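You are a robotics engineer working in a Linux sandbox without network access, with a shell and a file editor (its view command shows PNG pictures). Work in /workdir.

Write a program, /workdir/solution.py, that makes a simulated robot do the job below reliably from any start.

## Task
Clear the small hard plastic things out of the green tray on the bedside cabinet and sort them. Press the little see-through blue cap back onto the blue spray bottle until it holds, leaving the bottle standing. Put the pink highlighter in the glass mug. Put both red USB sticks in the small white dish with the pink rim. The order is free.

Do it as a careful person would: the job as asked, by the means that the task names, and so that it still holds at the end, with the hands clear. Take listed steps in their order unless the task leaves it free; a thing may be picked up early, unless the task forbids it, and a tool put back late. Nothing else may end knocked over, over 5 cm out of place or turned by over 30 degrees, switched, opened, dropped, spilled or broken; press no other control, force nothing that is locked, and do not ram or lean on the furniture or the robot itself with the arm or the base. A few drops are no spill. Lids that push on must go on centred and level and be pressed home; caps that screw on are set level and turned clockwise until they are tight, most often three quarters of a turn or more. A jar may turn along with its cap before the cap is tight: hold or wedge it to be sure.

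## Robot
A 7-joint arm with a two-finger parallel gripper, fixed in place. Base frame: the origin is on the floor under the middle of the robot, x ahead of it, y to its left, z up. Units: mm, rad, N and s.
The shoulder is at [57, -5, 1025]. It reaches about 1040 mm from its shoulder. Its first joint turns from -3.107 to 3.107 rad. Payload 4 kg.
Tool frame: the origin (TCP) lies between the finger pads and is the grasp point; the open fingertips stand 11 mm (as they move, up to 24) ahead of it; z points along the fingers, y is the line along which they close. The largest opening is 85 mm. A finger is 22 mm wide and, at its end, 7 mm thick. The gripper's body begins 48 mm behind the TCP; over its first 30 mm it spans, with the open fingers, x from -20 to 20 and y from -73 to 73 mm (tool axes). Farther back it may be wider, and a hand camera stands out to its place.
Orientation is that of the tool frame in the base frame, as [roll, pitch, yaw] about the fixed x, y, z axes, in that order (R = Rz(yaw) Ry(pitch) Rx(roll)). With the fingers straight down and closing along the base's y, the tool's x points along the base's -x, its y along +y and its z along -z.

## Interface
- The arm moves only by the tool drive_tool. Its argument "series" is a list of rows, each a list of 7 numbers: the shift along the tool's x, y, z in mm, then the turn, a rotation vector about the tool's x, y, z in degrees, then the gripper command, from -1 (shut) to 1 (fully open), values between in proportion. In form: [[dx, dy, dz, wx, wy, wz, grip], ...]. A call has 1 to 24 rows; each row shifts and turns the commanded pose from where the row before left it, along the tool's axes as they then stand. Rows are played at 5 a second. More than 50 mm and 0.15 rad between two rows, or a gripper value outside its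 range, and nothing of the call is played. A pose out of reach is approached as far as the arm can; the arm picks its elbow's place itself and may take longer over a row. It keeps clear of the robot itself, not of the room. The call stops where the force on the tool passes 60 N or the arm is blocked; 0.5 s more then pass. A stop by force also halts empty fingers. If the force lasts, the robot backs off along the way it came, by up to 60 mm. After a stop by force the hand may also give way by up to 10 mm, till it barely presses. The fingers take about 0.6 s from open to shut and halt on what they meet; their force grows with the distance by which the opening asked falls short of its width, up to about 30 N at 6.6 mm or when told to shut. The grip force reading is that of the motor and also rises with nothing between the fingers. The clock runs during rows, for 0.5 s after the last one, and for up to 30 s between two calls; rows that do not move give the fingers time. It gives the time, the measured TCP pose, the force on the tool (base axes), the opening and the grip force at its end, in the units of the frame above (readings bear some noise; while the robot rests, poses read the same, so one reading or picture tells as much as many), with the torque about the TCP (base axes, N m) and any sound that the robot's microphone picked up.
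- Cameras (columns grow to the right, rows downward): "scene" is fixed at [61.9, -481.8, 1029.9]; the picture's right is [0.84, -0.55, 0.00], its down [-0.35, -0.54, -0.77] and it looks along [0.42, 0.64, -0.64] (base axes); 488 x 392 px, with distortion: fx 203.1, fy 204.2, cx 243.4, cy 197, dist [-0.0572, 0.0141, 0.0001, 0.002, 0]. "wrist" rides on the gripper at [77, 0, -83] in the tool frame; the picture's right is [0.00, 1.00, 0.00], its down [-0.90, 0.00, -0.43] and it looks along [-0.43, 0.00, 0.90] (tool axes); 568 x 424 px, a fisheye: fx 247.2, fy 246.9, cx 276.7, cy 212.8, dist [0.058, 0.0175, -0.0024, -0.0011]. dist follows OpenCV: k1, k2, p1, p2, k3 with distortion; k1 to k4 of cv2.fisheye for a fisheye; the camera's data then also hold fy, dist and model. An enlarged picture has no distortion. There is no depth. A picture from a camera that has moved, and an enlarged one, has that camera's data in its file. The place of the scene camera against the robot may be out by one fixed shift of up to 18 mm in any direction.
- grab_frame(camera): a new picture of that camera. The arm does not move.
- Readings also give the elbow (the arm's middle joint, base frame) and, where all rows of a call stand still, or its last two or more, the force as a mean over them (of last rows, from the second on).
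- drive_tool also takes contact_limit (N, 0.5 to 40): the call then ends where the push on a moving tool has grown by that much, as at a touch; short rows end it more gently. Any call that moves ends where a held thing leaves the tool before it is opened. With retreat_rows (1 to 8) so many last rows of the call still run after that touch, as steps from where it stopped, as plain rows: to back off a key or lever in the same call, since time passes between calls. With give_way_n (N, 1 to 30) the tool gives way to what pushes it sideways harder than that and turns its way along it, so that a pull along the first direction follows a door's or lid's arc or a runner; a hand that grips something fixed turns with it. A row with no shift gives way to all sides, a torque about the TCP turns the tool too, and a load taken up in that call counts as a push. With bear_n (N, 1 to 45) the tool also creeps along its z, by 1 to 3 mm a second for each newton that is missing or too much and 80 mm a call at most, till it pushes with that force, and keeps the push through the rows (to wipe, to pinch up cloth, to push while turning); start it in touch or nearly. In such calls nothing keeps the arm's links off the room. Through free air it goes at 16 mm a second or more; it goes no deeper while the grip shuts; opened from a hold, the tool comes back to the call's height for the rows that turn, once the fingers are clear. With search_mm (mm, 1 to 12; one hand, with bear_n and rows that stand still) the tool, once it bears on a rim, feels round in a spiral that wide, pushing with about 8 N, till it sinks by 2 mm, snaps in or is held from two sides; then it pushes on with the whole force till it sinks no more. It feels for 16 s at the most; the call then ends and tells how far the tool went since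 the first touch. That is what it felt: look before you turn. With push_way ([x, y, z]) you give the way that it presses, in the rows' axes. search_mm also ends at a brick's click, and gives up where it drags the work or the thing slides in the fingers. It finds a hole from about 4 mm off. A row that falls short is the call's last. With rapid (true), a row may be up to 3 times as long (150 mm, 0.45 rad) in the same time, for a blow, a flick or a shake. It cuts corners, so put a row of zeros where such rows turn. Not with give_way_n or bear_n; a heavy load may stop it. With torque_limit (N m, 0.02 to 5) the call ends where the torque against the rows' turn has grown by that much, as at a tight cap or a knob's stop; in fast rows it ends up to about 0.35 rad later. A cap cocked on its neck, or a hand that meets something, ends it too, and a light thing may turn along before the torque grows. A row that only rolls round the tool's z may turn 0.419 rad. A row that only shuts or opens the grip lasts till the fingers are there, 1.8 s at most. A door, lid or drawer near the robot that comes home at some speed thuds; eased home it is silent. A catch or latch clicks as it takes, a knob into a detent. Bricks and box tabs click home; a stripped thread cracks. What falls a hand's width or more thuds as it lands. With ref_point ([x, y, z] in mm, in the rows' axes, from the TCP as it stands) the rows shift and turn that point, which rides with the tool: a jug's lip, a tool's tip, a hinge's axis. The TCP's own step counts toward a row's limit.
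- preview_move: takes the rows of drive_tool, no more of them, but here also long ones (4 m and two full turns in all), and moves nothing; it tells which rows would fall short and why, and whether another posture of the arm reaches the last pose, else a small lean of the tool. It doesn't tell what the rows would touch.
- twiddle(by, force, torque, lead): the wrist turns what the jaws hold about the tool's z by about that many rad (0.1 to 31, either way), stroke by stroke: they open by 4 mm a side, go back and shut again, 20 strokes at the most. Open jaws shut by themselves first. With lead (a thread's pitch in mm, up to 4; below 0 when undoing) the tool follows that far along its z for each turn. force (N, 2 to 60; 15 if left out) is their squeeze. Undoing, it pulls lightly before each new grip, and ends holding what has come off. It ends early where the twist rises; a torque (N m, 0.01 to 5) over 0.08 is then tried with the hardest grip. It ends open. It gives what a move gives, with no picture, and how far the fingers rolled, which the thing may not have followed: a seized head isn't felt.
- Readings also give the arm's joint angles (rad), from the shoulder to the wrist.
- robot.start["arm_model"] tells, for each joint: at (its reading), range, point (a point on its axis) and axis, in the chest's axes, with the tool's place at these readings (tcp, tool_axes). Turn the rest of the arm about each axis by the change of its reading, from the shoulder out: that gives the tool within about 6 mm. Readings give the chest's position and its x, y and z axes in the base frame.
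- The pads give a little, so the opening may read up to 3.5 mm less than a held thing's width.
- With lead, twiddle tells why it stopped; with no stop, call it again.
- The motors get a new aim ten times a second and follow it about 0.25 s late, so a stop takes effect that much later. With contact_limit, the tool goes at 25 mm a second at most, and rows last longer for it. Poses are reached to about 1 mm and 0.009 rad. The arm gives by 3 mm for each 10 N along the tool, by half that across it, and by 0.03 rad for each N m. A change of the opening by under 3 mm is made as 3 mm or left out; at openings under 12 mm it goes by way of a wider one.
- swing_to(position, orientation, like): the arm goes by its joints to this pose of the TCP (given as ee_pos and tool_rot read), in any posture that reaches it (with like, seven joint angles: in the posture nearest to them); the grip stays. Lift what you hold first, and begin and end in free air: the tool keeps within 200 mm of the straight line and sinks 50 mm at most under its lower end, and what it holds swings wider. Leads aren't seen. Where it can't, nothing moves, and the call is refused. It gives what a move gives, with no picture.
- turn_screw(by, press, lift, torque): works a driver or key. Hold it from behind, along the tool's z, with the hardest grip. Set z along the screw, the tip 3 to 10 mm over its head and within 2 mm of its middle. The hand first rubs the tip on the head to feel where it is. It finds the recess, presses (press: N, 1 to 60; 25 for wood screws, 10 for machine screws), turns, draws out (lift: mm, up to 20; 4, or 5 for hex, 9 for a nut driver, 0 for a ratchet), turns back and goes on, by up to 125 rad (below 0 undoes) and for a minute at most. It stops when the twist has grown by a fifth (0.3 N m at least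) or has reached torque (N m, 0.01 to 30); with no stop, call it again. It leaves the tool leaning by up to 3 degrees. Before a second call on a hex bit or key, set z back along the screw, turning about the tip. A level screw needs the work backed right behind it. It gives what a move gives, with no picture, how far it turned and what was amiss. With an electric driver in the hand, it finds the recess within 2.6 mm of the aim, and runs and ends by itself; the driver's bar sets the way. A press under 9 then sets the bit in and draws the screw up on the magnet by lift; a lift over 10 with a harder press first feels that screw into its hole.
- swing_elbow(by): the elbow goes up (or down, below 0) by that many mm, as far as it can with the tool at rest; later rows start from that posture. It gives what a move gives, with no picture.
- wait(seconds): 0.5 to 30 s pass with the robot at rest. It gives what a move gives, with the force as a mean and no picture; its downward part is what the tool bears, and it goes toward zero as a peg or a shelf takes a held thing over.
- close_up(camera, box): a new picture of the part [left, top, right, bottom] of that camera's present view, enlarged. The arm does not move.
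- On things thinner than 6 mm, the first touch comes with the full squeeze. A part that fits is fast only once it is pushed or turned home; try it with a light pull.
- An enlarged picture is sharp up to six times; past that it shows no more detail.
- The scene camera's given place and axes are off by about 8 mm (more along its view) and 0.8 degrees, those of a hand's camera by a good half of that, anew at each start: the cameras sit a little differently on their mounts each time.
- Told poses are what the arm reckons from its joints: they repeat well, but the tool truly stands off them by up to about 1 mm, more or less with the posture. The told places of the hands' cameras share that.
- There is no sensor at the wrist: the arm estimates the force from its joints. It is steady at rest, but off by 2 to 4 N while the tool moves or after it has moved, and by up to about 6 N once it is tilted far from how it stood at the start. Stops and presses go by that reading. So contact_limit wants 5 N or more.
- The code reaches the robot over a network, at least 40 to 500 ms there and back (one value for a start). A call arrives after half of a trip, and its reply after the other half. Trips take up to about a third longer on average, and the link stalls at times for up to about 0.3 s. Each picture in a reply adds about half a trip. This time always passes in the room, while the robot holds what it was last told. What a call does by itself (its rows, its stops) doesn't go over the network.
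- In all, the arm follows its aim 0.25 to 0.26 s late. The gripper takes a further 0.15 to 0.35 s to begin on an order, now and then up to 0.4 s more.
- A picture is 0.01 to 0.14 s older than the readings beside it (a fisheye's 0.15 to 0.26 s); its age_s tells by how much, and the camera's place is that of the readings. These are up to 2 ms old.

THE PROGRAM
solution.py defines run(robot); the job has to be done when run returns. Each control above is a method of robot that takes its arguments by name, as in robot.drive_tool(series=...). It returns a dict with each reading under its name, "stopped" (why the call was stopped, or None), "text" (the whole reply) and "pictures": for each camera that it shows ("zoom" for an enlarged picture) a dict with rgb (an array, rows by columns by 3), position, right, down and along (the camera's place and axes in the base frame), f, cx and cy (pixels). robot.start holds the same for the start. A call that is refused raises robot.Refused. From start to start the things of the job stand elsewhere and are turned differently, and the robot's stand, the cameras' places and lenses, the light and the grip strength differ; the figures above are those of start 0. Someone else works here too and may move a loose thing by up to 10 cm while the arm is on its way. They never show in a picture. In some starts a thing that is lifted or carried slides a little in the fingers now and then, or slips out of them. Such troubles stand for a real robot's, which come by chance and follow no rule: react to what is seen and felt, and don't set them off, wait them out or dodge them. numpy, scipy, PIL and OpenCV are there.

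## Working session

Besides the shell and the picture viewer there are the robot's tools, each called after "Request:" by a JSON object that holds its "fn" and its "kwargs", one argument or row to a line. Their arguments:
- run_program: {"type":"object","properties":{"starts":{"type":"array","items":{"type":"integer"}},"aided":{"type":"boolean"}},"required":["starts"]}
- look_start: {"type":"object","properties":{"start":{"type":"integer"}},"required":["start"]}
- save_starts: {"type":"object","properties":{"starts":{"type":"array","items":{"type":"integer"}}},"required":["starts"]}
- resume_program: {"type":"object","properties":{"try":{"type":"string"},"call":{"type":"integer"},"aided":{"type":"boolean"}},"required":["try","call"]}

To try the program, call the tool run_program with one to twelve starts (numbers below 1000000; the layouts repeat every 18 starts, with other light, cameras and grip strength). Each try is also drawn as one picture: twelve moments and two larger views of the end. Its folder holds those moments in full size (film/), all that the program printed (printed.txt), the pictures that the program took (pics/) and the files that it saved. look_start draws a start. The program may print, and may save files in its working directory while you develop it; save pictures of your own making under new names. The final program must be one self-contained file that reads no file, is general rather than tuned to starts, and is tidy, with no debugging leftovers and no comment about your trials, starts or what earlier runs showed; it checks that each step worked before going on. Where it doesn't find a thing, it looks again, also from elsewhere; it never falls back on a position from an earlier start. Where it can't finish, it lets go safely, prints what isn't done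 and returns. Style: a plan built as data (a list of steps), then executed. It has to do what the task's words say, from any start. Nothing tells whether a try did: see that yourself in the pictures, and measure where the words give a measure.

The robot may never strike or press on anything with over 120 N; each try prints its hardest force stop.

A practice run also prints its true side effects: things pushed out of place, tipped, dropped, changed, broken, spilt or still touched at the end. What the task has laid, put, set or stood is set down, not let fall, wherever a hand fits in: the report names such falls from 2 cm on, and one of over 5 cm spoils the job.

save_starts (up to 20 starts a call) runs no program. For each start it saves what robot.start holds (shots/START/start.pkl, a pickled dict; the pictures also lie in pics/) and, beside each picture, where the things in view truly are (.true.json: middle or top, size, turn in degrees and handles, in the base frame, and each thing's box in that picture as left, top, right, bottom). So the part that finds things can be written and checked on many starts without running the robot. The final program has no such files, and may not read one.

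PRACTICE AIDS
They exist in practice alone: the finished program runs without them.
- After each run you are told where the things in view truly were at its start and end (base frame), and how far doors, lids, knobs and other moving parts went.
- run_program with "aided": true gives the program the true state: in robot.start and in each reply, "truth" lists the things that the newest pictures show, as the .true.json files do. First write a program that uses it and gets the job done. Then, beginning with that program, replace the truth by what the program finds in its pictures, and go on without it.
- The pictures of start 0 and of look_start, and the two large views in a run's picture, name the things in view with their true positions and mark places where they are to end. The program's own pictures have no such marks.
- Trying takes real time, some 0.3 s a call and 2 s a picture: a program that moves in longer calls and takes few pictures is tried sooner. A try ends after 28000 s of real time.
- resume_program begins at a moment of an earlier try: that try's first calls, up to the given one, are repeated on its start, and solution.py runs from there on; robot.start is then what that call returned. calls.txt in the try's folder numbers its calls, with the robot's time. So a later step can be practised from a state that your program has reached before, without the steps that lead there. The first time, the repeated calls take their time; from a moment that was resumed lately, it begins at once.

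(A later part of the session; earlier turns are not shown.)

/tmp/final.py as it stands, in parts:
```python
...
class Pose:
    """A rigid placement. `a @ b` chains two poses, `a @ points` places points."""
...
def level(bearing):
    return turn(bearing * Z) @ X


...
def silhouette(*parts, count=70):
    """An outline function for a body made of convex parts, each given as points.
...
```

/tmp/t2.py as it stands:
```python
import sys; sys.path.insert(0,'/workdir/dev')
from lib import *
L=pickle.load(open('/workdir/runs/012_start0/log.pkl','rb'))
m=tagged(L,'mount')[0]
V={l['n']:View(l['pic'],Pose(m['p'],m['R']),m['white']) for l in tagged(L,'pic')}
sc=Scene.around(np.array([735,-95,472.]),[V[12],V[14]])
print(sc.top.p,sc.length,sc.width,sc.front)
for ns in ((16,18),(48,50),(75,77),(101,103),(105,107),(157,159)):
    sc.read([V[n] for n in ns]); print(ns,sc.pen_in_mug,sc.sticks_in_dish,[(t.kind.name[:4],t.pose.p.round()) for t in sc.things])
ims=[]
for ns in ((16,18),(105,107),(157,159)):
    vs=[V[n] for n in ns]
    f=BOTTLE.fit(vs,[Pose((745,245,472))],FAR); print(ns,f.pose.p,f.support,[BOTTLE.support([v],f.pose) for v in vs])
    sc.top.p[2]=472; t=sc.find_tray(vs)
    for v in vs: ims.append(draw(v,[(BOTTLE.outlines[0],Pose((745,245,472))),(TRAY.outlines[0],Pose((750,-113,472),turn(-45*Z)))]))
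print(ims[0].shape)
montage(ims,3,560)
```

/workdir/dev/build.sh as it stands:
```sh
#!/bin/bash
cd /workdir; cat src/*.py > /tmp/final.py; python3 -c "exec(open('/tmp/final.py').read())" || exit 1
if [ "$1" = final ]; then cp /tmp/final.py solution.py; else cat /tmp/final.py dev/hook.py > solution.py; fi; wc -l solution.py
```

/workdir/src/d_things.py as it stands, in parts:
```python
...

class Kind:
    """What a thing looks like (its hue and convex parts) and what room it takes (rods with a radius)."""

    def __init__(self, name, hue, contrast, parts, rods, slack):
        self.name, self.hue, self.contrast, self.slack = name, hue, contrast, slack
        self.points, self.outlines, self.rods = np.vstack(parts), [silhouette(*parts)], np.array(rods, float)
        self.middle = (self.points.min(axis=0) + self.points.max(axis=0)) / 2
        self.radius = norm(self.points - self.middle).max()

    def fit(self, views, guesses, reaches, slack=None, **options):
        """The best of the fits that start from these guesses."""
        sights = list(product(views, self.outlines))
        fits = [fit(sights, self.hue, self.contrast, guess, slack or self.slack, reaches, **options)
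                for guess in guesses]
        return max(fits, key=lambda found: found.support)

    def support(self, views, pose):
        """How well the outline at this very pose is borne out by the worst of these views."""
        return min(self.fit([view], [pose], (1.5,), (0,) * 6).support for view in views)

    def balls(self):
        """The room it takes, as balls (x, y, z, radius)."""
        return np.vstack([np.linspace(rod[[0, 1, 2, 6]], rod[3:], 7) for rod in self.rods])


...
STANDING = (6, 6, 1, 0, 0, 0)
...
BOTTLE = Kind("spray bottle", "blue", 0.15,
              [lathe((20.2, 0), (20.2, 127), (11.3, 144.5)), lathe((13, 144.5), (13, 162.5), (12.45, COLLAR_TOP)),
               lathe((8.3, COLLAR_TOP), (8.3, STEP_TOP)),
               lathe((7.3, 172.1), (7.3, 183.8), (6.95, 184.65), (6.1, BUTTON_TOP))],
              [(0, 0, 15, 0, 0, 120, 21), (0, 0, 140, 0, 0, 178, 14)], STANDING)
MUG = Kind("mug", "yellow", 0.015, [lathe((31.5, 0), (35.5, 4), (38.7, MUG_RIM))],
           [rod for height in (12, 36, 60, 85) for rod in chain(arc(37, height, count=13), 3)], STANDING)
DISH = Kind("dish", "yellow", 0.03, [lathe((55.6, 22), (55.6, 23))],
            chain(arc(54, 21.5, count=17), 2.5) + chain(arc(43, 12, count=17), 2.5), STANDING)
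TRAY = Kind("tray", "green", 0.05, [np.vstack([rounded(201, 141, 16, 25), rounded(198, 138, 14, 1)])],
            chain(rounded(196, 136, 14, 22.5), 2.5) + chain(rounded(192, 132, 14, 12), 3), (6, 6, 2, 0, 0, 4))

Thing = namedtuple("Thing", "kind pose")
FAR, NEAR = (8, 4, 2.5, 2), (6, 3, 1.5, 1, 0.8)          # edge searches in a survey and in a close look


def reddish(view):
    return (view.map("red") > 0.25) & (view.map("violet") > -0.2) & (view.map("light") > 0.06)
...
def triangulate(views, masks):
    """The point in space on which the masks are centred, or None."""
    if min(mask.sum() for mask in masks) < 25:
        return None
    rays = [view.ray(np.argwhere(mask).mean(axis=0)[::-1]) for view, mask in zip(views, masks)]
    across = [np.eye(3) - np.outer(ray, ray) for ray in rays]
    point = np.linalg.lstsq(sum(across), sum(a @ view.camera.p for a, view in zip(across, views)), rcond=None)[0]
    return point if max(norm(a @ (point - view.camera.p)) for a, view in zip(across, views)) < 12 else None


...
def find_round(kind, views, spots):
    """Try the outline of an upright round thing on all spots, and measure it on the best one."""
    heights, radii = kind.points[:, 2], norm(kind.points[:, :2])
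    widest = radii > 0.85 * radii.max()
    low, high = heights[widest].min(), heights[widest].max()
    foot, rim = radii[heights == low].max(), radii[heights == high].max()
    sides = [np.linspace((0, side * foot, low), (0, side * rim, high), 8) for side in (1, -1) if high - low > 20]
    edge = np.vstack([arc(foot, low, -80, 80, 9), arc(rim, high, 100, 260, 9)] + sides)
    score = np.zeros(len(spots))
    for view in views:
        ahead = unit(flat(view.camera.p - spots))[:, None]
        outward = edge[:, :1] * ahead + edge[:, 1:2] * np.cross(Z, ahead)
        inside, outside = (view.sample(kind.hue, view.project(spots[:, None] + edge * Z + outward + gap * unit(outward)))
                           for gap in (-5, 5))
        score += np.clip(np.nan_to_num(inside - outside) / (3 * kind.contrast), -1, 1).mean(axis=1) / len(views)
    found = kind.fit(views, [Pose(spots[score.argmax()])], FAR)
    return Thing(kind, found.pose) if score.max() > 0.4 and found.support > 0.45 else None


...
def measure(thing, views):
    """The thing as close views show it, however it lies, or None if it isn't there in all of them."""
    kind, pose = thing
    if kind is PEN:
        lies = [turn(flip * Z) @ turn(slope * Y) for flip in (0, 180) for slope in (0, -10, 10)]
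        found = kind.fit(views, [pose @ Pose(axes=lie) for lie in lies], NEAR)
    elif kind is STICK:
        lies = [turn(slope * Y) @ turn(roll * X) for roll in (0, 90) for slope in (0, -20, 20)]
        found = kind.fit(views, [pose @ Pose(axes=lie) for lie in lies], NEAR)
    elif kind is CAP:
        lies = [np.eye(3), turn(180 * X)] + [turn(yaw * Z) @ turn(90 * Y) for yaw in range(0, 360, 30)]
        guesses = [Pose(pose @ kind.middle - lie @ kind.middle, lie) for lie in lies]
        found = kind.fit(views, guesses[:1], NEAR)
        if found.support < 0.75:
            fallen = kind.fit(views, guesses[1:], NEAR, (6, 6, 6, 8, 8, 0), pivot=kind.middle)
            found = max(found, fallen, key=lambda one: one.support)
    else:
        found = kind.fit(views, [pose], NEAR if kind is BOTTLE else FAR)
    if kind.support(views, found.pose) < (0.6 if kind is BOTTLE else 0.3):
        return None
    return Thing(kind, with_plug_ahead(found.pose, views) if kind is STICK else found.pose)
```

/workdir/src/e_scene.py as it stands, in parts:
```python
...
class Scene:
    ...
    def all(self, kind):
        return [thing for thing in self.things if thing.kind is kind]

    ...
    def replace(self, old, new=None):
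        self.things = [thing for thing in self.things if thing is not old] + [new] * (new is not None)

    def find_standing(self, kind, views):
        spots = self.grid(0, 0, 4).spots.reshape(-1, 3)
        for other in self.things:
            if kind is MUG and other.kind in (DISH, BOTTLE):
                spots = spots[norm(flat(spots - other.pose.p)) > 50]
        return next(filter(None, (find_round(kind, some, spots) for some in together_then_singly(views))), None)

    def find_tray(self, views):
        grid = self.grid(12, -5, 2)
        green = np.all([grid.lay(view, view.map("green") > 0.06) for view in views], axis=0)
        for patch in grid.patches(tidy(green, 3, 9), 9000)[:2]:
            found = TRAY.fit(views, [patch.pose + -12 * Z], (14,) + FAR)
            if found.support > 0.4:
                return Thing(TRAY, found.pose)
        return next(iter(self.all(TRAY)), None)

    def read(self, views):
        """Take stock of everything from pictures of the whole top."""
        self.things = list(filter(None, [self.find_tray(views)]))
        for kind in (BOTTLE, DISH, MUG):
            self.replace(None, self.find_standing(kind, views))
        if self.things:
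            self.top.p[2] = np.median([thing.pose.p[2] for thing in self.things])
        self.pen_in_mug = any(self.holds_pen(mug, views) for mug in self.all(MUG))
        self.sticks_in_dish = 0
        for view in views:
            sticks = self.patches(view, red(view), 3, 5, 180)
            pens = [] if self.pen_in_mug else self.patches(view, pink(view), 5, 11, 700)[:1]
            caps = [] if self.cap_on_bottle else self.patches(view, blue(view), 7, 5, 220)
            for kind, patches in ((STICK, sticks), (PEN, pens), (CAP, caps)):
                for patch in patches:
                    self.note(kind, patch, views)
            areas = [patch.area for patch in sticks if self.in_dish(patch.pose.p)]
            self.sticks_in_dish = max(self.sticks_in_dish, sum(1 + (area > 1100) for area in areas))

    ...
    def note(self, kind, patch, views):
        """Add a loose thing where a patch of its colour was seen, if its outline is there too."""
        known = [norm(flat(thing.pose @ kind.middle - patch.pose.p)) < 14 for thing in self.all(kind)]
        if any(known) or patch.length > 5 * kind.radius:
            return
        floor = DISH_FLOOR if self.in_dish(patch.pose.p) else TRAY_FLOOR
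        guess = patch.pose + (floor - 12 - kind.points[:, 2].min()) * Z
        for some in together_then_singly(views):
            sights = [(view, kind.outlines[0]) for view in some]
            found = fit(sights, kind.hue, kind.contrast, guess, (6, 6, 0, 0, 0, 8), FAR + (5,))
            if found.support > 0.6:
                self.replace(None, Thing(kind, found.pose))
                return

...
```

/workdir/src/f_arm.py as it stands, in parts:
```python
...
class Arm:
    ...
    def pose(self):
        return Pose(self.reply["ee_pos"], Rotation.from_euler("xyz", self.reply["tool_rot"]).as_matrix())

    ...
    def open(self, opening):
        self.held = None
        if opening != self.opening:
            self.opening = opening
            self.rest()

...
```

View /tmp/a.png

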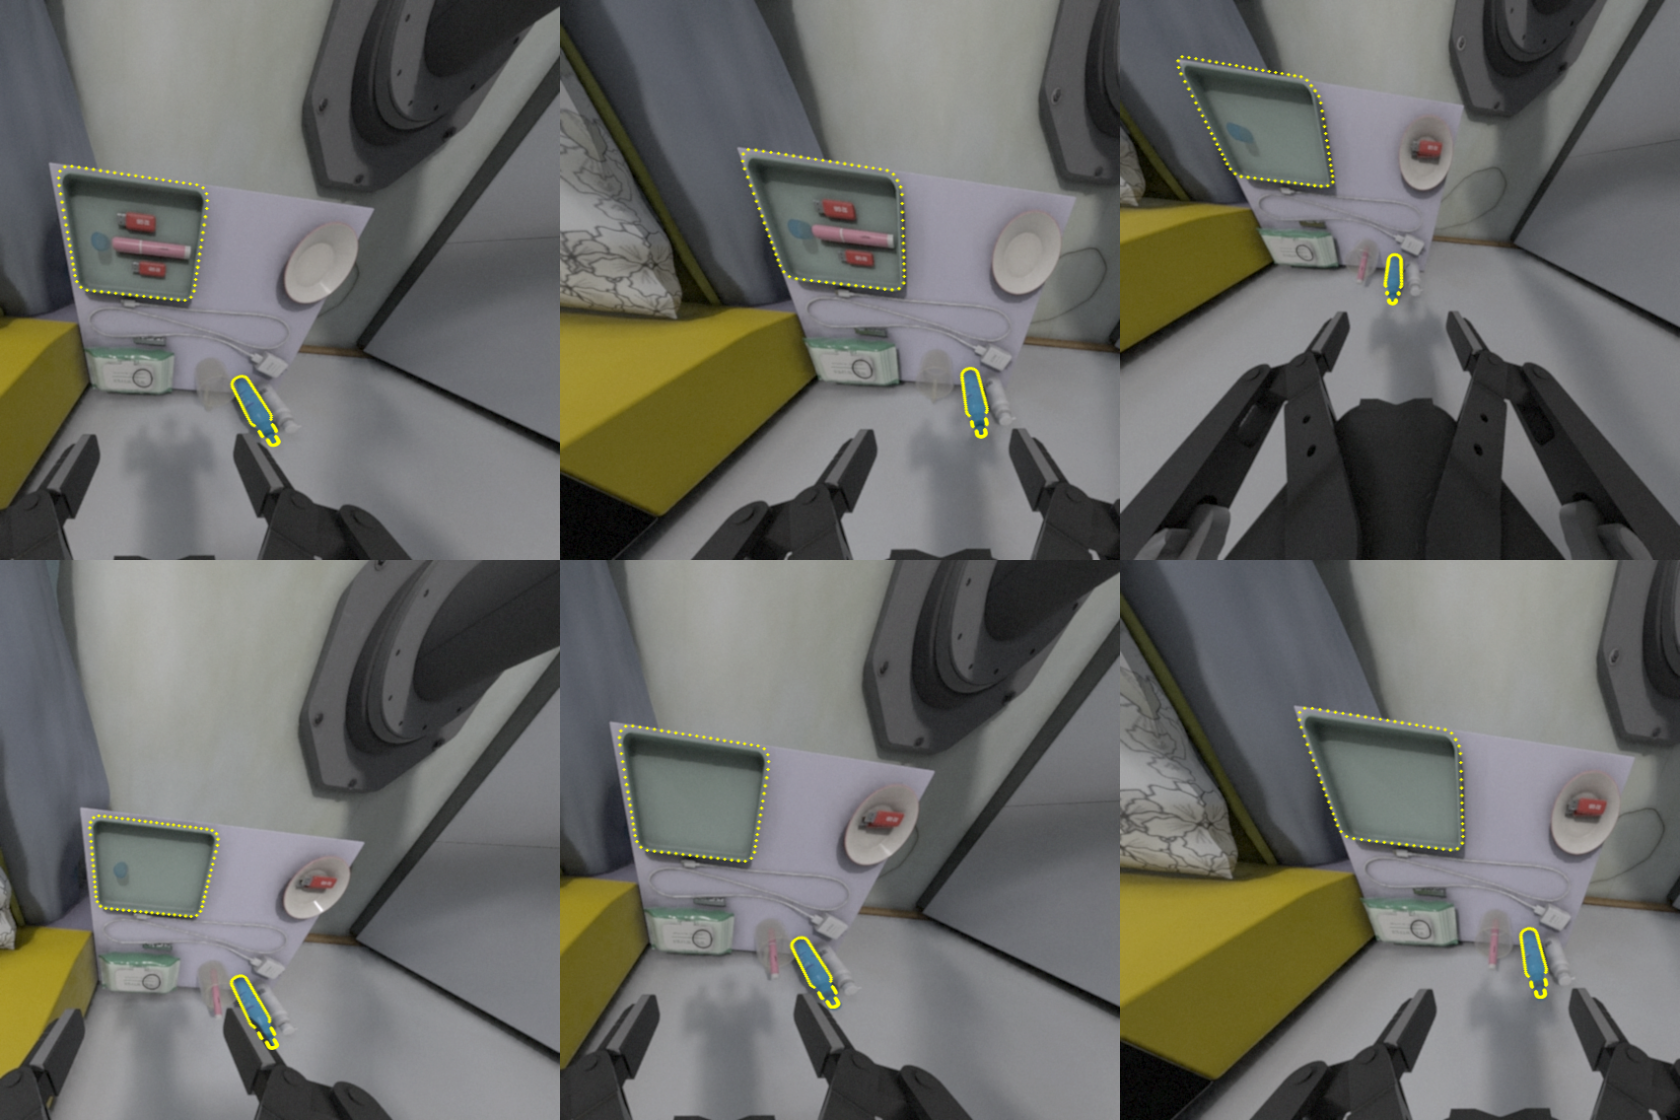

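```bash
cd /workdir; python3 - <<'E'
def sub(f,a,b):
    s=open(f).read(); assert a in s,(f,a); open(f,'w').write(s.replace(a,b,1))
sub('src/d_things.py','''        self.points, self.outlines, self.rods = np.vstack(parts), [silhouette(*parts)], np.array(rods, float)
''','''        self.points, self.rods = np.vstack(parts), np.array(rods, float)
        self.outlines, self.rough_outline = [silhouette(*parts)], silhouette(parts[0])
''')
sub('src/d_things.py','''    def support(self, views, pose):''','''    def fit_roughly(self, views, guess, slack):
        """A lenient fit of the main part alone, for pictures from afar."""
        sights = [(view, self.rough_outline) for view in views]
        return fit(sights, self.hue, self.contrast, guess, slack, FAR + (4,))

    def support(self, views, pose):''')
sub('src/d_things.py','''Thing = namedtuple("Thing", "kind pose")
FAR, NEAR = (8, 4, 2.5, 2), (6, 3, 1.5, 1, 0.8)          # edge searches in a survey and in a close look

''','''Thing = namedtuple("Thing", "kind pose")

''')
sub('src/d_things.py','''class Kind:''','''FAR, NEAR = (8, 4, 2.5, 2), (6, 3, 1.5, 1, 0.8)          # edge searches in a survey and in a close look


class Kind:''')
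sub('src/d_things.py','''    found = kind.fit(views, [Pose(spots[score.argmax()])], FAR)
    return Thing(kind, found.pose) if score.max() > 0.4 and found.support > 0.45 else None''','''    found = kind.fit_roughly(views, Pose(spots[score.argmax()]), STANDING)
    return Thing(kind, found.pose) if score.max() > 0.4 and found.support > 0.55 else None''')
sub('src/d_things.py','(6, 6, 2, 0, 0, 4))','(6, 6, 0, 0, 0, 4))')
sub('src/e_scene.py','''            sights = [(view, kind.outlines[0]) for view in some]
            found = fit(sights, kind.hue, kind.contrast, guess, (6, 6, 0, 0, 0, 8), FAR + (5,))
            if found.support > 0.6:''','''            found = kind.fit_roughly(some, guess, (6, 6, 0, 0, 0, 8))
            if found.support > 0.55:''')
sub('src/e_scene.py','''        self.things = list(filter(None, [self.find_tray(views)]))
        for kind in (BOTTLE, DISH, MUG):
            self.replace(None, self.find_standing(kind, views))
        if self.things:
            self.top.p[2] = np.median([thing.pose.p[2] for thing in self.things])
''','''        tray, self.things = next(iter(self.all(TRAY)), None), []
        for kind in (BOTTLE, DISH, MUG):
            self.replace(None, self.find_standing(kind, views))
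        if self.things:
            self.top.p[2] = np.median([thing.pose.p[2] for thing in self.things])
        self.replace(None, self.find_tray(views) or tray)
''')
sub('src/e_scene.py','        return next(iter(self.all(TRAY)), None)\n','        return None\n')
E
python3 /tmp/t2.py; cat /tmp/t.py
```

```text
[731.9   38.62 472.  ] 482.6095275878906 375.4393615722656 -134.4838333129883
(16, 18) False 0 [('spra', array([750., 254., 472.])), ('dish', array([539.,  99., 476.])), ('mug', array([787., 165., 472.])), ('tray', array([ 751., -109.,  472.])), ('USB ', array([753., -73., 481.])), ('USB ', array([ 727., -128.,  481.])), ('high', array([ 739., -100.,  485.])), ('cap', array([ 791., -150.,  476.]))]
(48, 50) True 0 [('spra', array([751., 256., 473.])), ('dish', array([539.,  99., 476.])), ('mug', array([786., 165., 472.])), ('tray', array([ 751., -108.,  473.])), ('USB ', array([753., -73., 481.])), ('USB ', array([ 726., -128.,  481.])), ('cap', array([ 791., -150.,  477.]))]
(75, 77) True 1 [('spra', array([751., 256., 473.])), ('dish', array([539.,  99., 475.])), ('mug', array([786., 165., 472.])), ('tray', array([ 753., -110.,  473.])), ('USB ', array([526.,  95., 486.])), ('USB ', array([ 726., -128.,  482.])), ('cap', array([ 791., -150.,  477.]))]
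(101, 103) True 1 [('spra', array([745., 254., 473.])), ('dish', array([539.,  99., 476.])), ('mug', array([786., 165., 472.])), ('tray', array([ 751., -108.,  473.])), ('USB ', array([520.,  96., 485.])), ('cap', array([ 791., -150.,  477.]))]
(105, 107) True 1 [('spra', array([751., 252., 474.])), ('dish', array([538., 100., 473.])), ('mug', array([786., 165., 474.])), ('tray', array([ 751., -108.,  473.])), ('USB ', array([524.,  96., 486.])), ('cap', array([ 791., -150.,  478.]))]
(157, 159) True 1 [('spra', array([745., 252., 473.])), ('dish', array([539.,  99., 476.])), ('mug', array([786., 165., 472.])), ('tray', array([ 751., -109.,  473.])), ('USB ', array([520.,  96., 485.]))]
(16, 18) [744.26 244.59 471.32] 0.5358649789029536 [np.float64(0.5040650406504065), np.float64(0.40869565217391307)]
(105, 107) [743.83 244.64 471.08] 0.3811659192825112 [np.float64(0.4375), np.float64(0.1953125)]
(157, 159) [745.23 248.64 475.84] 0.3682008368200837 [np.float64(0.3467741935483871), np.float64(0.21551724137931033)]
(568, 568, 3)
import sys; sys.path.insert(0,'dev')
from lib import *
import time
A=load_all('010_*','009_*')
np.set_printoptions(precision=1)
NM={'highlighter':'highlighter','USB stick':'usb stick','cap':'spray cap','spray bottle':'blue spray bottle','mug':'glass mug','dish':'trinket dish','tray':'small tray'}
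def terr(th,truth):
    ts=[t for t in truth if t['name']==NM[th.kind.name]]
    if not ts: return None
    c=th.pose@{'highlighter':(0,0,0),'USB stick':(0,0,0),'cap':(0,0,13),'spray bottle':(0,0,83.5),'mug':(0,0,44),'dish':(0,0,12),'tray':(0,0,12.5)}[th.kind.name]
    def tc(t): return np.array(t['centre'])-(19.5*level(t['yaw']) if th.kind is MUG else 7*level(t['yaw']) if th.kind is STICK else 0)
    return min((c-tc(t) for t in ts),key=norm)
for k,L in A.items():
    O=tagged(L,'over'); V=[l['view'] for l in O]; t0=time.time()
    K=[l['view'] for l in tagged(L,'look')]
    spot=triangulate(V,[tidy(reddish(v),2) for v in V])
    sc=Scene.around(spot-11*Z,V); sc.read(V)
    tr=O[0]['truth']+O[1]['truth']
    print(k,'spot z %.0f top %.1f front %.1f'%(spot[2],sc.top.p[2],sc.front),sc.pen_in_mug,sc.sticks_in_dish,*[f"{t.kind.name[:4]}{terr(t,tr)}" for t in sc.things],'%.1fs'%(time.time()-t0))
```

```bash
cd /workdir; python3 - <<'E'
def sub(f,a,b):
    s=open(f).read(); assert a in s,(f,a); open(f,'w').write(s.replace(a,b,1))
sub('src/d_things.py','''        self.points, self.rods = np.vstack(parts), np.array(rods, float)
        self.outlines, self.rough_outline = [silhouette(*parts)], silhouette(parts[0])
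''','''        self.points, self.outlines, self.rods = np.vstack(parts), [silhouette(*parts)], np.array(rods, float)
''')
sub('src/d_things.py','''        """A lenient fit of the main part alone, for pictures from afar."""
        sights = [(view, self.rough_outline) for view in views]
        return fit(sights, self.hue, self.contrast, guess, slack, FAR + (4,))''','''        """A lenient fit of the silhouette alone, for pictures from afar."""
        return fit(list(product(views, self.outlines[:1])), self.hue, self.contrast, guess, slack, FAR + (5,))''')
sub('src/d_things.py','''        found = kind.fit(views, [pose], NEAR if kind is BOTTLE else FAR)''','''        guesses = [pose] + [pose + 12 * level(bearing) for bearing in range(0, 360, 60)]
        found = kind.fit(views, guesses, NEAR if kind is BOTTLE else FAR)''')
sub('src/d_things.py','found.support > 0.55 else None','found.support > 0.5 else None')
sub('src/e_scene.py','if found.support > 0.55:','if found.support > 0.6:')
E
python3 /tmp/t2.py | head -7; python3 /tmp/t.py; dev/build.sh
```

```text
[731.9   38.62 472.  ] 482.6095275878906 375.4393615722656 -134.4838333129883
(16, 18) False 0 [('spra', array([744., 244., 471.])), ('dish', array([539.,  99., 476.])), ('mug', array([787., 165., 472.])), ('tray', array([ 751., -109.,  472.])), ('USB ', array([753., -73., 481.])), ('USB ', array([ 727., -128.,  481.])), ('high', array([ 739., -100.,  485.])), ('cap', array([ 791., -150.,  476.]))]
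(48, 50) True 0 [('spra', array([744., 244., 472.])), ('dish', array([539.,  99., 476.])), ('mug', array([786., 165., 473.])), ('tray', array([ 751., -109.,  473.])), ('USB ', array([753., -73., 481.])), ('USB ', array([ 726., -128.,  481.])), ('cap', array([ 791., -150.,  477.]))]
(75, 77) True 1 [('spra', array([745., 245., 471.])), ('dish', array([539.,  99., 475.])), ('mug', array([786., 165., 472.])), ('tray', array([ 751., -109.,  472.])), ('USB ', array([ 726., -128.,  481.])), ('USB ', array([527.,  95., 485.])), ('cap', array([ 791., -150.,  476.]))]
(101, 103) True 1 [('spra', array([744., 244., 472.])), ('dish', array([539.,  99., 475.])), ('mug', array([786., 166., 472.])), ('tray', array([ 751., -109.,  472.])), ('USB ', array([520.,  97., 484.])), ('cap', array([ 791., -150.,  476.]))]
(105, 107) True 1 [('spra', array([744., 245., 471.])), ('dish', array([538., 100., 473.])), ('mug', array([786., 165., 474.])), ('tray', array([ 751., -109.,  472.])), ('USB ', array([524.,  96., 485.])), ('cap', array([ 791., -150.,  477.]))]
(157, 159) True 1 [('spra', array([745., 248., 476.])), ('dish', array([539.,  99., 475.])), ('mug', array([786., 165., 472.])), ('tray', array([ 751., -108.,  475.])), ('USB ', array([521.,  96., 488.]))]
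010_start1 spot z 484 top 472.2 front -135.0 False 0 spra[ 2.9  4.8 -2.7] dish[0.6 1.8 0.2] mug[0.5 2.2 1.2] tray[1.7 1.8 0.7] USB [1.9 0.8 0.5] USB [1.3 0.6 0.5] high[ 5.7 -3.1  0.8] cap[1.5 1.5 0.2] 1.1s
010_start10 spot z 484 top 471.8 front -135.0 False 0 spra[ 2.8  3.6 -4.2] dish[-0.5 -0.  -0.2] mug[-0.2  0.2  0.4] tray[-0.3  0.5  0.3] USB [ 0.7 -0.7  0.1] USB [ 1.1 -0.8  0.1] high[ 5.  -4.9  0.4] cap[ 0.6 -0.  -0.2] 1.1s
010_start11 spot z 483 top 472.3 front -134.4 False 0 spra[ 3.   3.2 -3.1] dish[1.8 1.  0.3] mug[1.6 1.7 0.6] tray[1.8 1.2 0.8] USB [ 1.6 -0.3  0.6] USB [ 2.  -0.3  0.6] high[ 6.2 -5.6  0.9] cap[1.8 0.4 0.3] 1.5s
010_start12 spot z 484 top 472.2 front -135.0 False 0 spra[ 2.3  1.6 -2.6] dish[ 0.8 -0.3  0.9] mug[1.3 0.8 0.2] tray[1.7 0.1 0.7] USB [ 1.9 -1.3  0.5] USB [ 1.4 -1.3  0.5] high[ 5.7 -6.4  0.8] cap[ 1.5 -1.8  0.2] 1.3s
010_start17 spot z 485 top 471.4 front -135.0 False 0 spra[ 0.8  1.5 -3.9] dish[-1.8 -1.8  0.4] mug[-1.5 -1.9 -0.6] tray[-1.7 -0.4 -0.1] USB [-1.5 -1.6 -0.3] USB [-2.1 -1.7 -0.3] high[ 3.4 -6.7  0. ] cap[-2.1 -0.6 -0.6] 1.1s
010_start2 spot z 485 top 474.0 front -134.4 False 0 spra[ 1.3  3.  -1.8] dish[-0.4  0.6  2. ] mug[-0.4  2.1  2.1] tray[-0.4  3.4  2.5] USB [-0.9  1.4  2.3] USB [-0.1  1.9  2.3] high[ 4.9 -3.7  2.6] cap[-0.5  2.9  2. ] 1.1s
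010_start3 spot z 486 top 472.6 front -135.0 False 0 spra[ 0.9  2.6 -2.4] dish[-0.6  0.1  0.6] mug[-1.2  0.9  1.2] tray[-0.   0.1  1.1] USB [-0.8 -0.   0.9] USB [-0.2  0.1  0.9] high[ 3.7 -4.6  1.2] cap[-0.5  0.   0.6] 1.0s
010_start4 spot z 486 top 473.1 front -135.0 False 0 spra[ 1.   0.6 -0.8] dish[0.1 0.4 3.4] mug[0.4 0.8 1.1] tray[0.3 1.1 1.6] USB [0.4 0.1 1.4] USB [-0.1 -0.2  1.4] high[ 4.2 -5.   1.7] cap[-0.5 -0.2  1.1] 1.3s
010_start5 spot z 486 top 473.9 front -135.0 False 0 spra[ 0.2  1.4 -1.9] dish[-1.4  0.7  1.9] mug[-2.   0.4  2. ] tray[-1.3  1.7  2.4] USB [-1.7  0.7  2.2] USB [-1.   1.2  2.2] high[ 2.6 -2.9  2.5] cap[-2.   2.2  1.9] 1.0s
010_start6 spot z 478 top 469.0 front -135.0 False 0 spra[ 0.7  3.2 -7.9] dish[-4.3 -1.5 -1.9] mug[-5.1 -1.3 -3. ] tray[-2.5 -1.6 -2.5] USB [-2.4 -2.8 -2.7] USB [-3.  -2.8 -2.7] high[ 1.9 -7.2 -2.4] cap[-2.5 -2.1 -3. ] 1.0s
010_start7 spot z 484 top 472.3 front -135.0 False 0 spra[ 0.7  1.6 -1.8] dish[0.3 0.4 0.3] mug[ 0.2 -0.1  1.4] tray[0.5 0.2 0.8] USB [ 1.  -1.   0.6] USB [ 0.6 -0.8  0.6] high[ 5.6 -6.   0.9] cap[ 0.3 -0.1  0.3] 1.0s
010_start9 spot z 486 top 473.3 front -135.0 False 0 spra[ 0.6 -1.6  3.2] dish[-0.3 -0.1  1.3] mug[0.2 0.2 0.4] tray[-0.1  0.1  1.8] USB [ 0.6 -0.7  1.6] USB [ 0.1 -0.9  1.6] high[ 4.3 -6.1  1.9] cap[0.  0.  1.3] 1.0s
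009_start0 spot z 486 top 472.4 front -135.0 False 0 spra[-1.5 -0.8  0.5] dish[ 0.2 -0.4  2.3] mug[-0.4  1.   0.4] tray[0.5 1.1 0.9] USB [1.8 0.2 0.7] USB [ 0.9 -0.1  0.7] high[ 5.1 -5.   1. ] cap[0.9 1.2 0.4] 1.2s
009_start8 spot z 487 top 472.4 front -134.4 False 0 spra[-2.7 -1.6  0. ] dish[ 0.2 -1.1  3.2] mug[-0.7  1.   0.4] tray[ 1.  -0.2  0.9] USB [ 0.3 -0.9  0.7] USB [ 1.3 -0.5  0.7] high[ 5.1 -6.2  1. ] cap[ 0.9 -0.5  0.4] 1.3s
1221 solution.py
```

```bash
cd /workdir; python3 - <<'E'
def sub(f,a,b):
    s=open(f).read(); assert a in s,(f,a); open(f,'w').write(s.replace(a,b,1))
sub('src/e_scene.py','''        if self.things:
            self.top.p[2] = np.median''','''        if self.things and not tray:
            self.top.p[2] = np.median''')
E
dev/build.sh
```

```text
1221 solution.py
```

Request:
{"fn": "run_program", "kwargs": {
  "starts": [3,6,7,9],
  "aided": true
}}

```text
start 3: the program ran to its end; ended at 304 s after 157 calls; force stops 0; side effects: none; picture: runs/013_start3/film.png
truly, at the start (base frame, mm): blue spray bottle middle [710.0, 280.0, 555.0], turned 55.0 degrees; highlighter middle [697.0, -60.0, 484.0], turned -45.0 degrees; glass mug middle [763.0, 211.0, 516.0], turned 45.0 degrees; usb stick middle [693.0, -99.0, 480.0], turned -45.0 degrees; trinket dish middle [528.0, 124.0, 484.0], turned 157.0 degrees; usb stick middle [720.0, -44.0, 480.0], turned -45.0 degrees
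truly, at the end (base frame, mm): blue spray bottle middle [710.0, 280.0, 555.0], turned 55.0 degrees; highlighter middle [759.0, 208.0, 536.0], turned -137.0 degrees; glass mug middle [763.0, 211.0, 516.0], turned 45.0 degrees; usb stick middle [534.0, 135.0, 487.0], turned -42.0 degrees; trinket dish middle [524.0, 125.0, 484.0], turned 158.0 degrees; usb stick middle [518.0, 116.0, 484.0], turned -44.0 degrees; spray cap middle [710.0, 280.0, 649.0], turned -15.0 degrees; blue spray button middle [710.0, 280.0, 650.0], slid to -0.0 (shut 0.0, open 5.0); lotion pump middle [673.0, 321.0, 613.0], slid to -0.0 (shut 0.0, open 6.0); lotion pump bottle middle [674.0, 321.0, 537.0], turned -115.0 degrees; bedside charger middle [628.0, 274.0, 485.0], turned -155.0 degrees; bedside wide usb plug middle [648.0, 233.0, 486.0], turned -155.0 degrees; hair tie crimp middle [843.0, 102.0, 532.0], turned -44.0 degrees; bedside charging cable middle [717.0, 90.0, 474.0]; hair tie middle [857.0, 89.0, 532.0]; wipes lid middle [878.0, 70.0, 528.0], turned to -0.0 degrees (shut 0.0, open 150.0)
truly, parts that move: blue spray button slides from 0 (shut) to 5 (open) mm: -0 at the start, -0 to -0 on the way, -0 at the end; lotion pump slides from 0 (shut) to 6 (open) mm: -0 at the start, -0 to -0 on the way, -0 at the end; clipper lever turns from 0 (shut) to 40 (open) degrees: -0 at the start, -0 to -0 on the way, -0 at the end; wipes lid turns from 0 (shut) to 150 (open) degrees: -0 at the start, -0 to -0 on the way, -0 at the end; upper inner bedside drawer slides from 0 (shut) to 226 (open) mm: 0 at the start, 0 to 0 on the way, 0 at the end
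All done.

start 6: the program ran to its end; ended at 1444 s after 867 calls; force stops 0; side effects: none; picture: runs/013_start6/film.png
truly, at the start (base frame, mm): blue spray bottle middle [724.0, 207.0, 555.0], turned -131.0 degrees; highlighter middle [697.0, -131.0, 484.0], turned -45.0 degrees; glass mug middle [762.0, 141.0, 516.0], turned -135.0 degrees; usb stick middle [693.0, -169.0, 480.0], turned -45.0 degrees; trinket dish middle [500.0, 56.0, 484.0], turned -143.0 degrees; usb stick middle [720.0, -114.0, 480.0], turned -45.0 degrees; blue spray button middle [724.0, 207.0, 650.0], slid to -0.0 (shut 0.0, open 5.0); lotion pump middle [673.0, 250.0, 613.0], slid to -0.0 (shut 0.0, open 6.0); bedside wide usb plug middle [648.0, 162.0, 486.0], turned -155.0 degrees; bedside charger middle [629.0, 203.0, 485.0], turned -155.0 degrees; lotion pump bottle middle [674.0, 250.0, 537.0], turned -115.0 degrees; bedside charging cable middle [717.0, 19.0, 474.0]; bedside socket switch middle [515.0, 422.0, 1046.0], turned to 5.0 degrees (shut -5.0, open 5.0)
truly, at the end (base frame, mm): blue spray bottle middle [724.0, 207.0, 556.0], turned -131.0 degrees; highlighter middle [699.0, -116.0, 496.0], turned -45.0 degrees; glass mug middle [762.0, 141.0, 516.0], turned -135.0 degrees; usb stick middle [716.0, -172.0, 480.0], turned -45.0 degrees; trinket dish middle [500.0, 56.0, 484.0], turned -143.0 degrees; usb stick middle [492.0, 44.0, 486.0], turned -45.0 degrees; blue spray button middle [724.0, 207.0, 650.0], slid to -0.0 (shut 0.0, open 5.0); lotion pump middle [673.0, 250.0, 613.0], slid to -0.0 (shut 0.0, open 6.0); bedside charging cable middle [717.0, 20.0, 474.0]; bedside wide usb plug middle [648.0, 162.0, 486.0], turned -155.0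 degrees; lotion pump bottle middle [674.0, 250.0, 537.0], turned -115.0 degrees; hair tie middle [857.0, 18.0, 532.0]; bedside charger middle [629.0, 203.0, 485.0], turned -155.0 degrees; wipes lid middle [878.0, -1.0, 528.0], turned to -0.0 degrees (shut 0.0, open 150.0); clipper lever middle [807.0, -19.0, 480.0], turned to -0.0 degrees (shut 0.0, open 40.0); nail clipper middle [808.0, -19.0, 476.0], turned -42.0 degrees
truly, parts that move: blue spray button slides from 0 (shut) to 5 (open) mm: -0 at the start, -0 to -0 on the way, -0 at the end; lotion pump slides from 0 (shut) to 6 (open) mm: -0 at the start, -0 to -0 on the way, -0 at the end; bedside socket switch turns from -5 (shut) to 5 (open) degrees: 5 at the start, 5 to 5 on the way, 5 at the end; clipper lever turns from 0 (shut) to 40 (open) degrees: -0 at the start, -0 to -0 on the way, -0 at the end; wipes lid turns from 0 (shut) to 150 (open) degrees: -0 at the start, -0 to -0 on the way, -0 at the end; upper inner bedside drawer slides from 0 (shut) to 226 (open) mm: 0 at the start, 0 to 0 on the way, 0 at the end
Setback: there is no room for the hand at the mug.
Setback: the highlighter met something on its way down.
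Setback: there is no room for the hand at the mug.
Setback: the highlighter met something on its way down.
Setback: there is no room for the hand at the mug.
Setback: the highlighter met something on its way down.
Setback: there is no room for the hand at the mug.
Setback: the highlighter met something on its way down.
Setback: there is no room for the hand at the USB stick.
Setback: there is no room for the hand at the USB stick.
Setback: there is no room for the hand at the USB stick.
Setback: there is no room for the hand at the USB stick.
Setback: the cap did not pass over the spray button.
Setback: the cap did not pass over the spray button.
Setback: the cap did not pass over the spray button.
Setback: the cap did not pass over the spray button.
Setback: there is no room for the hand at the mug.
Setback: there is no room for the hand at the mug.
Setback: there is no room for the hand at the mug.
Setback: the highlighter met something on its way down.
Setback: there is no room for the hand at the mug.
Setback: the highlighter met something on its way down.
Setback: there is no room for the hand at the USB stick.
Setback: there is no room for the hand at the USB stick.
Setback: there is no room for the hand at the USB stick.
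Setback: there is no room for the hand at the USB stick.
Setback: the cap did not pass over the spray button.
Setback: the cap did not pass over the spray button.
Setback: the cap did not pass over the spray button.
Setback: the cap did not pass over the spray button.
Setback: there is no room for the hand at the mug.
Setback: the highlighter met something on its way down.
Setback: there is no room for the hand at the mug.
Setback: there is no room for the hand at the mug.
Setback: there is no room for the hand at the mug.
Setback: the highlighter met something on its way down.
Setback: there is no room for the hand at the USB stick.
Setback: there is no room for the hand at the USB stick.
Setback: there is no room for the hand at the USB stick.
Setback: there is no room for the hand at the USB stick.
Setback: the cap did not pass over the spray button.
Setback: the cap did not pass over the spray button.
Setback: the cap did not pass over the spray button.
Setback: the cap did not pass over the spray button.
Not achieved: the highlighter is in the mug; both USB sticks are in the dish; the cap is fast on the standing bottle.

start 7: the program ran to its end; ended at 278 s after 144 calls; force stops 0; side effects: none; picture: runs/013_start7/film.png
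truly, at the start (base frame, mm): blue spray bottle middle [675.0, 245.0, 555.0], turned 55.0 degrees; highlighter middle [661.0, -95.0, 484.0], turned -45.0 degrees; glass mug middle [727.0, 176.0, 516.0], turned 45.0 degrees; usb stick middle [658.0, -134.0, 480.0], turned -45.0 degrees; trinket dish middle [489.0, 76.0, 484.0], turned 111.0 degrees; usb stick middle [684.0, -79.0, 480.0], turned -45.0 degrees; small tray middle [679.0, -113.0, 484.0], turned -45.0 degrees; spray cap middle [718.0, -152.0, 489.0], turned -45.0 degrees; bedside phone plug middle [751.0, -62.0, 475.0], turned 45.0 degrees; bedside charging cable middle [682.0, 55.0, 474.0]; hair tie middle [822.0, 53.0, 532.0]; blue spray button middle [675.0, 245.0, 650.0], slid to -0.0 (shut 0.0, open 5.0); clipper lever middle [772.0, 16.0, 480.0], turned to -0.0 degrees (shut 0.0, open 40.0); nail clipper middle [772.0, 16.0, 476.0], turned -42.0 degrees; wipes lid middle [843.0, 34.0, 528.0], turned to -0.0 degrees (shut 0.0, open 150.0); wet wipes pack middle [844.0, 35.0, 499.0], turned -43.0 degrees
truly, at the end (base frame, mm): blue spray bottle middle [675.0, 245.0, 555.0], turned 55.0 degrees; highlighter middle [724.0, 173.0, 536.0], turned -136.0 degrees; glass mug middle [727.0, 176.0, 516.0], turned 45.0 degrees; usb stick middle [480.0, 68.0, 484.0], turned -42.0 degrees; trinket dish middle [488.0, 78.0, 484.0], turned 112.0 degrees; usb stick middle [500.0, 86.0, 486.0], turned -45.0 degrees; spray cap middle [675.0, 245.0, 649.0], turned -15.0 degrees; blue spray button middle [675.0, 245.0, 650.0], slid to -0.0 (shut 0.0, open 5.0); lotion pump middle [638.0, 285.0, 613.0], slid to -0.0 (shut 0.0, open 6.0); lotion pump bottle middle [639.0, 285.0, 537.0], turned -115.0 degrees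; bedside charger middle [593.0, 239.0, 485.0], turned -155.0 degrees; bedside wide usb plug middle [612.0, 197.0, 486.0], turned -155.0 degrees; hair tie crimp middle [808.0, 66.0, 532.0], turned -44.0 degrees; bedside charging cable middle [682.0, 55.0, 474.0]; hair tie middle [822.0, 53.0, 532.0]; wipes lid middle [843.0, 34.0, 528.0], turned to -0.0 degrees (shut 0.0, open 150.0)
truly, parts that move: blue spray button slides from 0 (shut) to 5 (open) mm: -0 at the start, -0 to -0 on the way, -0 at the end; clipper lever turns from 0 (shut) to 40 (open) degrees: -0 at the start, -0 to -0 on the way, -0 at the end; wipes lid turns from 0 (shut) to 150 (open) degrees: -0 at the start, -0 to -0 on the way, -0 at the end; lotion pump slides from 0 (shut) to 6 (open) mm: -0 at the start, -0 to -0 on the way, -0 at the end; upper inner bedside drawer slides from 0 (shut) to 226 (open) mm: 0 at the start, 0 to 0 on the way, 0 at the end
All done.

start 9: the program ran to its end; ended at 334 s after 194 calls; force stops 0; side effects: none; picture: runs/013_start9/film.png
truly, at the start (base frame, mm): blue spray bottle middle [556.0, 168.0, 555.0], turned -44.0 degrees; highlighter middle [732.0, -95.0, 484.0], turned -45.0 degrees; glass mug middle [798.0, 176.0, 516.0], turned 45.0 degrees; usb stick middle [728.0, -134.0, 480.0], turned -45.0 degrees; trinket dish middle [593.0, 7.0, 484.0], turned -153.0 degrees; usb stick middle [755.0, -79.0, 480.0], turned -45.0 degrees; blue spray button middle [556.0, 168.0, 650.0], slid to -0.0 (shut 0.0, open 5.0)
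truly, at the end (base frame, mm): blue spray bottle middle [557.0, 168.0, 555.0], turned -44.0 degrees; highlighter middle [794.0, 173.0, 536.0], turned -136.0 degrees; glass mug middle [798.0, 176.0, 516.0], turned 45.0 degrees; usb stick middle [601.0, 17.0, 486.0], turned -45.0 degrees; trinket dish middle [590.0, 9.0, 484.0], turned -154.0 degrees; usb stick middle [582.0, 0.0, 484.0], turned -42.0 degrees; spray cap middle [557.0, 168.0, 649.0], turned -29.0 degrees; blue spray button middle [557.0, 168.0, 650.0], slid to -0.0 (shut 0.0, open 5.0); lotion pump middle [708.0, 286.0, 613.0], slid to -0.0 (shut 0.0, open 6.0); bedside charger middle [664.0, 239.0, 485.0], turned -155.0 degrees; lotion pump bottle middle [709.0, 285.0, 537.0], turned -115.0 degrees; bedside wide usb plug middle [683.0, 198.0, 486.0], turned -155.0 degrees; bedside charging cable middle [753.0, 55.0, 474.0]; nail clipper middle [843.0, 16.0, 476.0], turned -42.0 degrees; clipper lever middle [842.0, 16.0, 480.0], turned to -0.0 degrees (shut 0.0, open 40.0); hair tie middle [893.0, 53.0, 532.0]
truly, parts that move: blue spray button slides from 0 (shut) to 5 (open) mm: -0 at the start, -0 to -0 on the way, -0 at the end; lotion pump slides from 0 (shut) to 6 (open) mm: -0 at the start, -0 to -0 on the way, -0 at the end; clipper lever turns from 0 (shut) to 40 (open) degrees: -0 at the start, -0 to -0 on the way, -0 at the end; wipes lid turns from 0 (shut) to 150 (open) degrees: -0 at the start, -0 to -0 on the way, -0 at the end; upper inner bedside drawer slides from 0 (shut) to 226 (open) mm: 0 at the start, 0 to 0 on the way, 0 at the end
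Not achieved: the cap is fast on the standing bottle.
```

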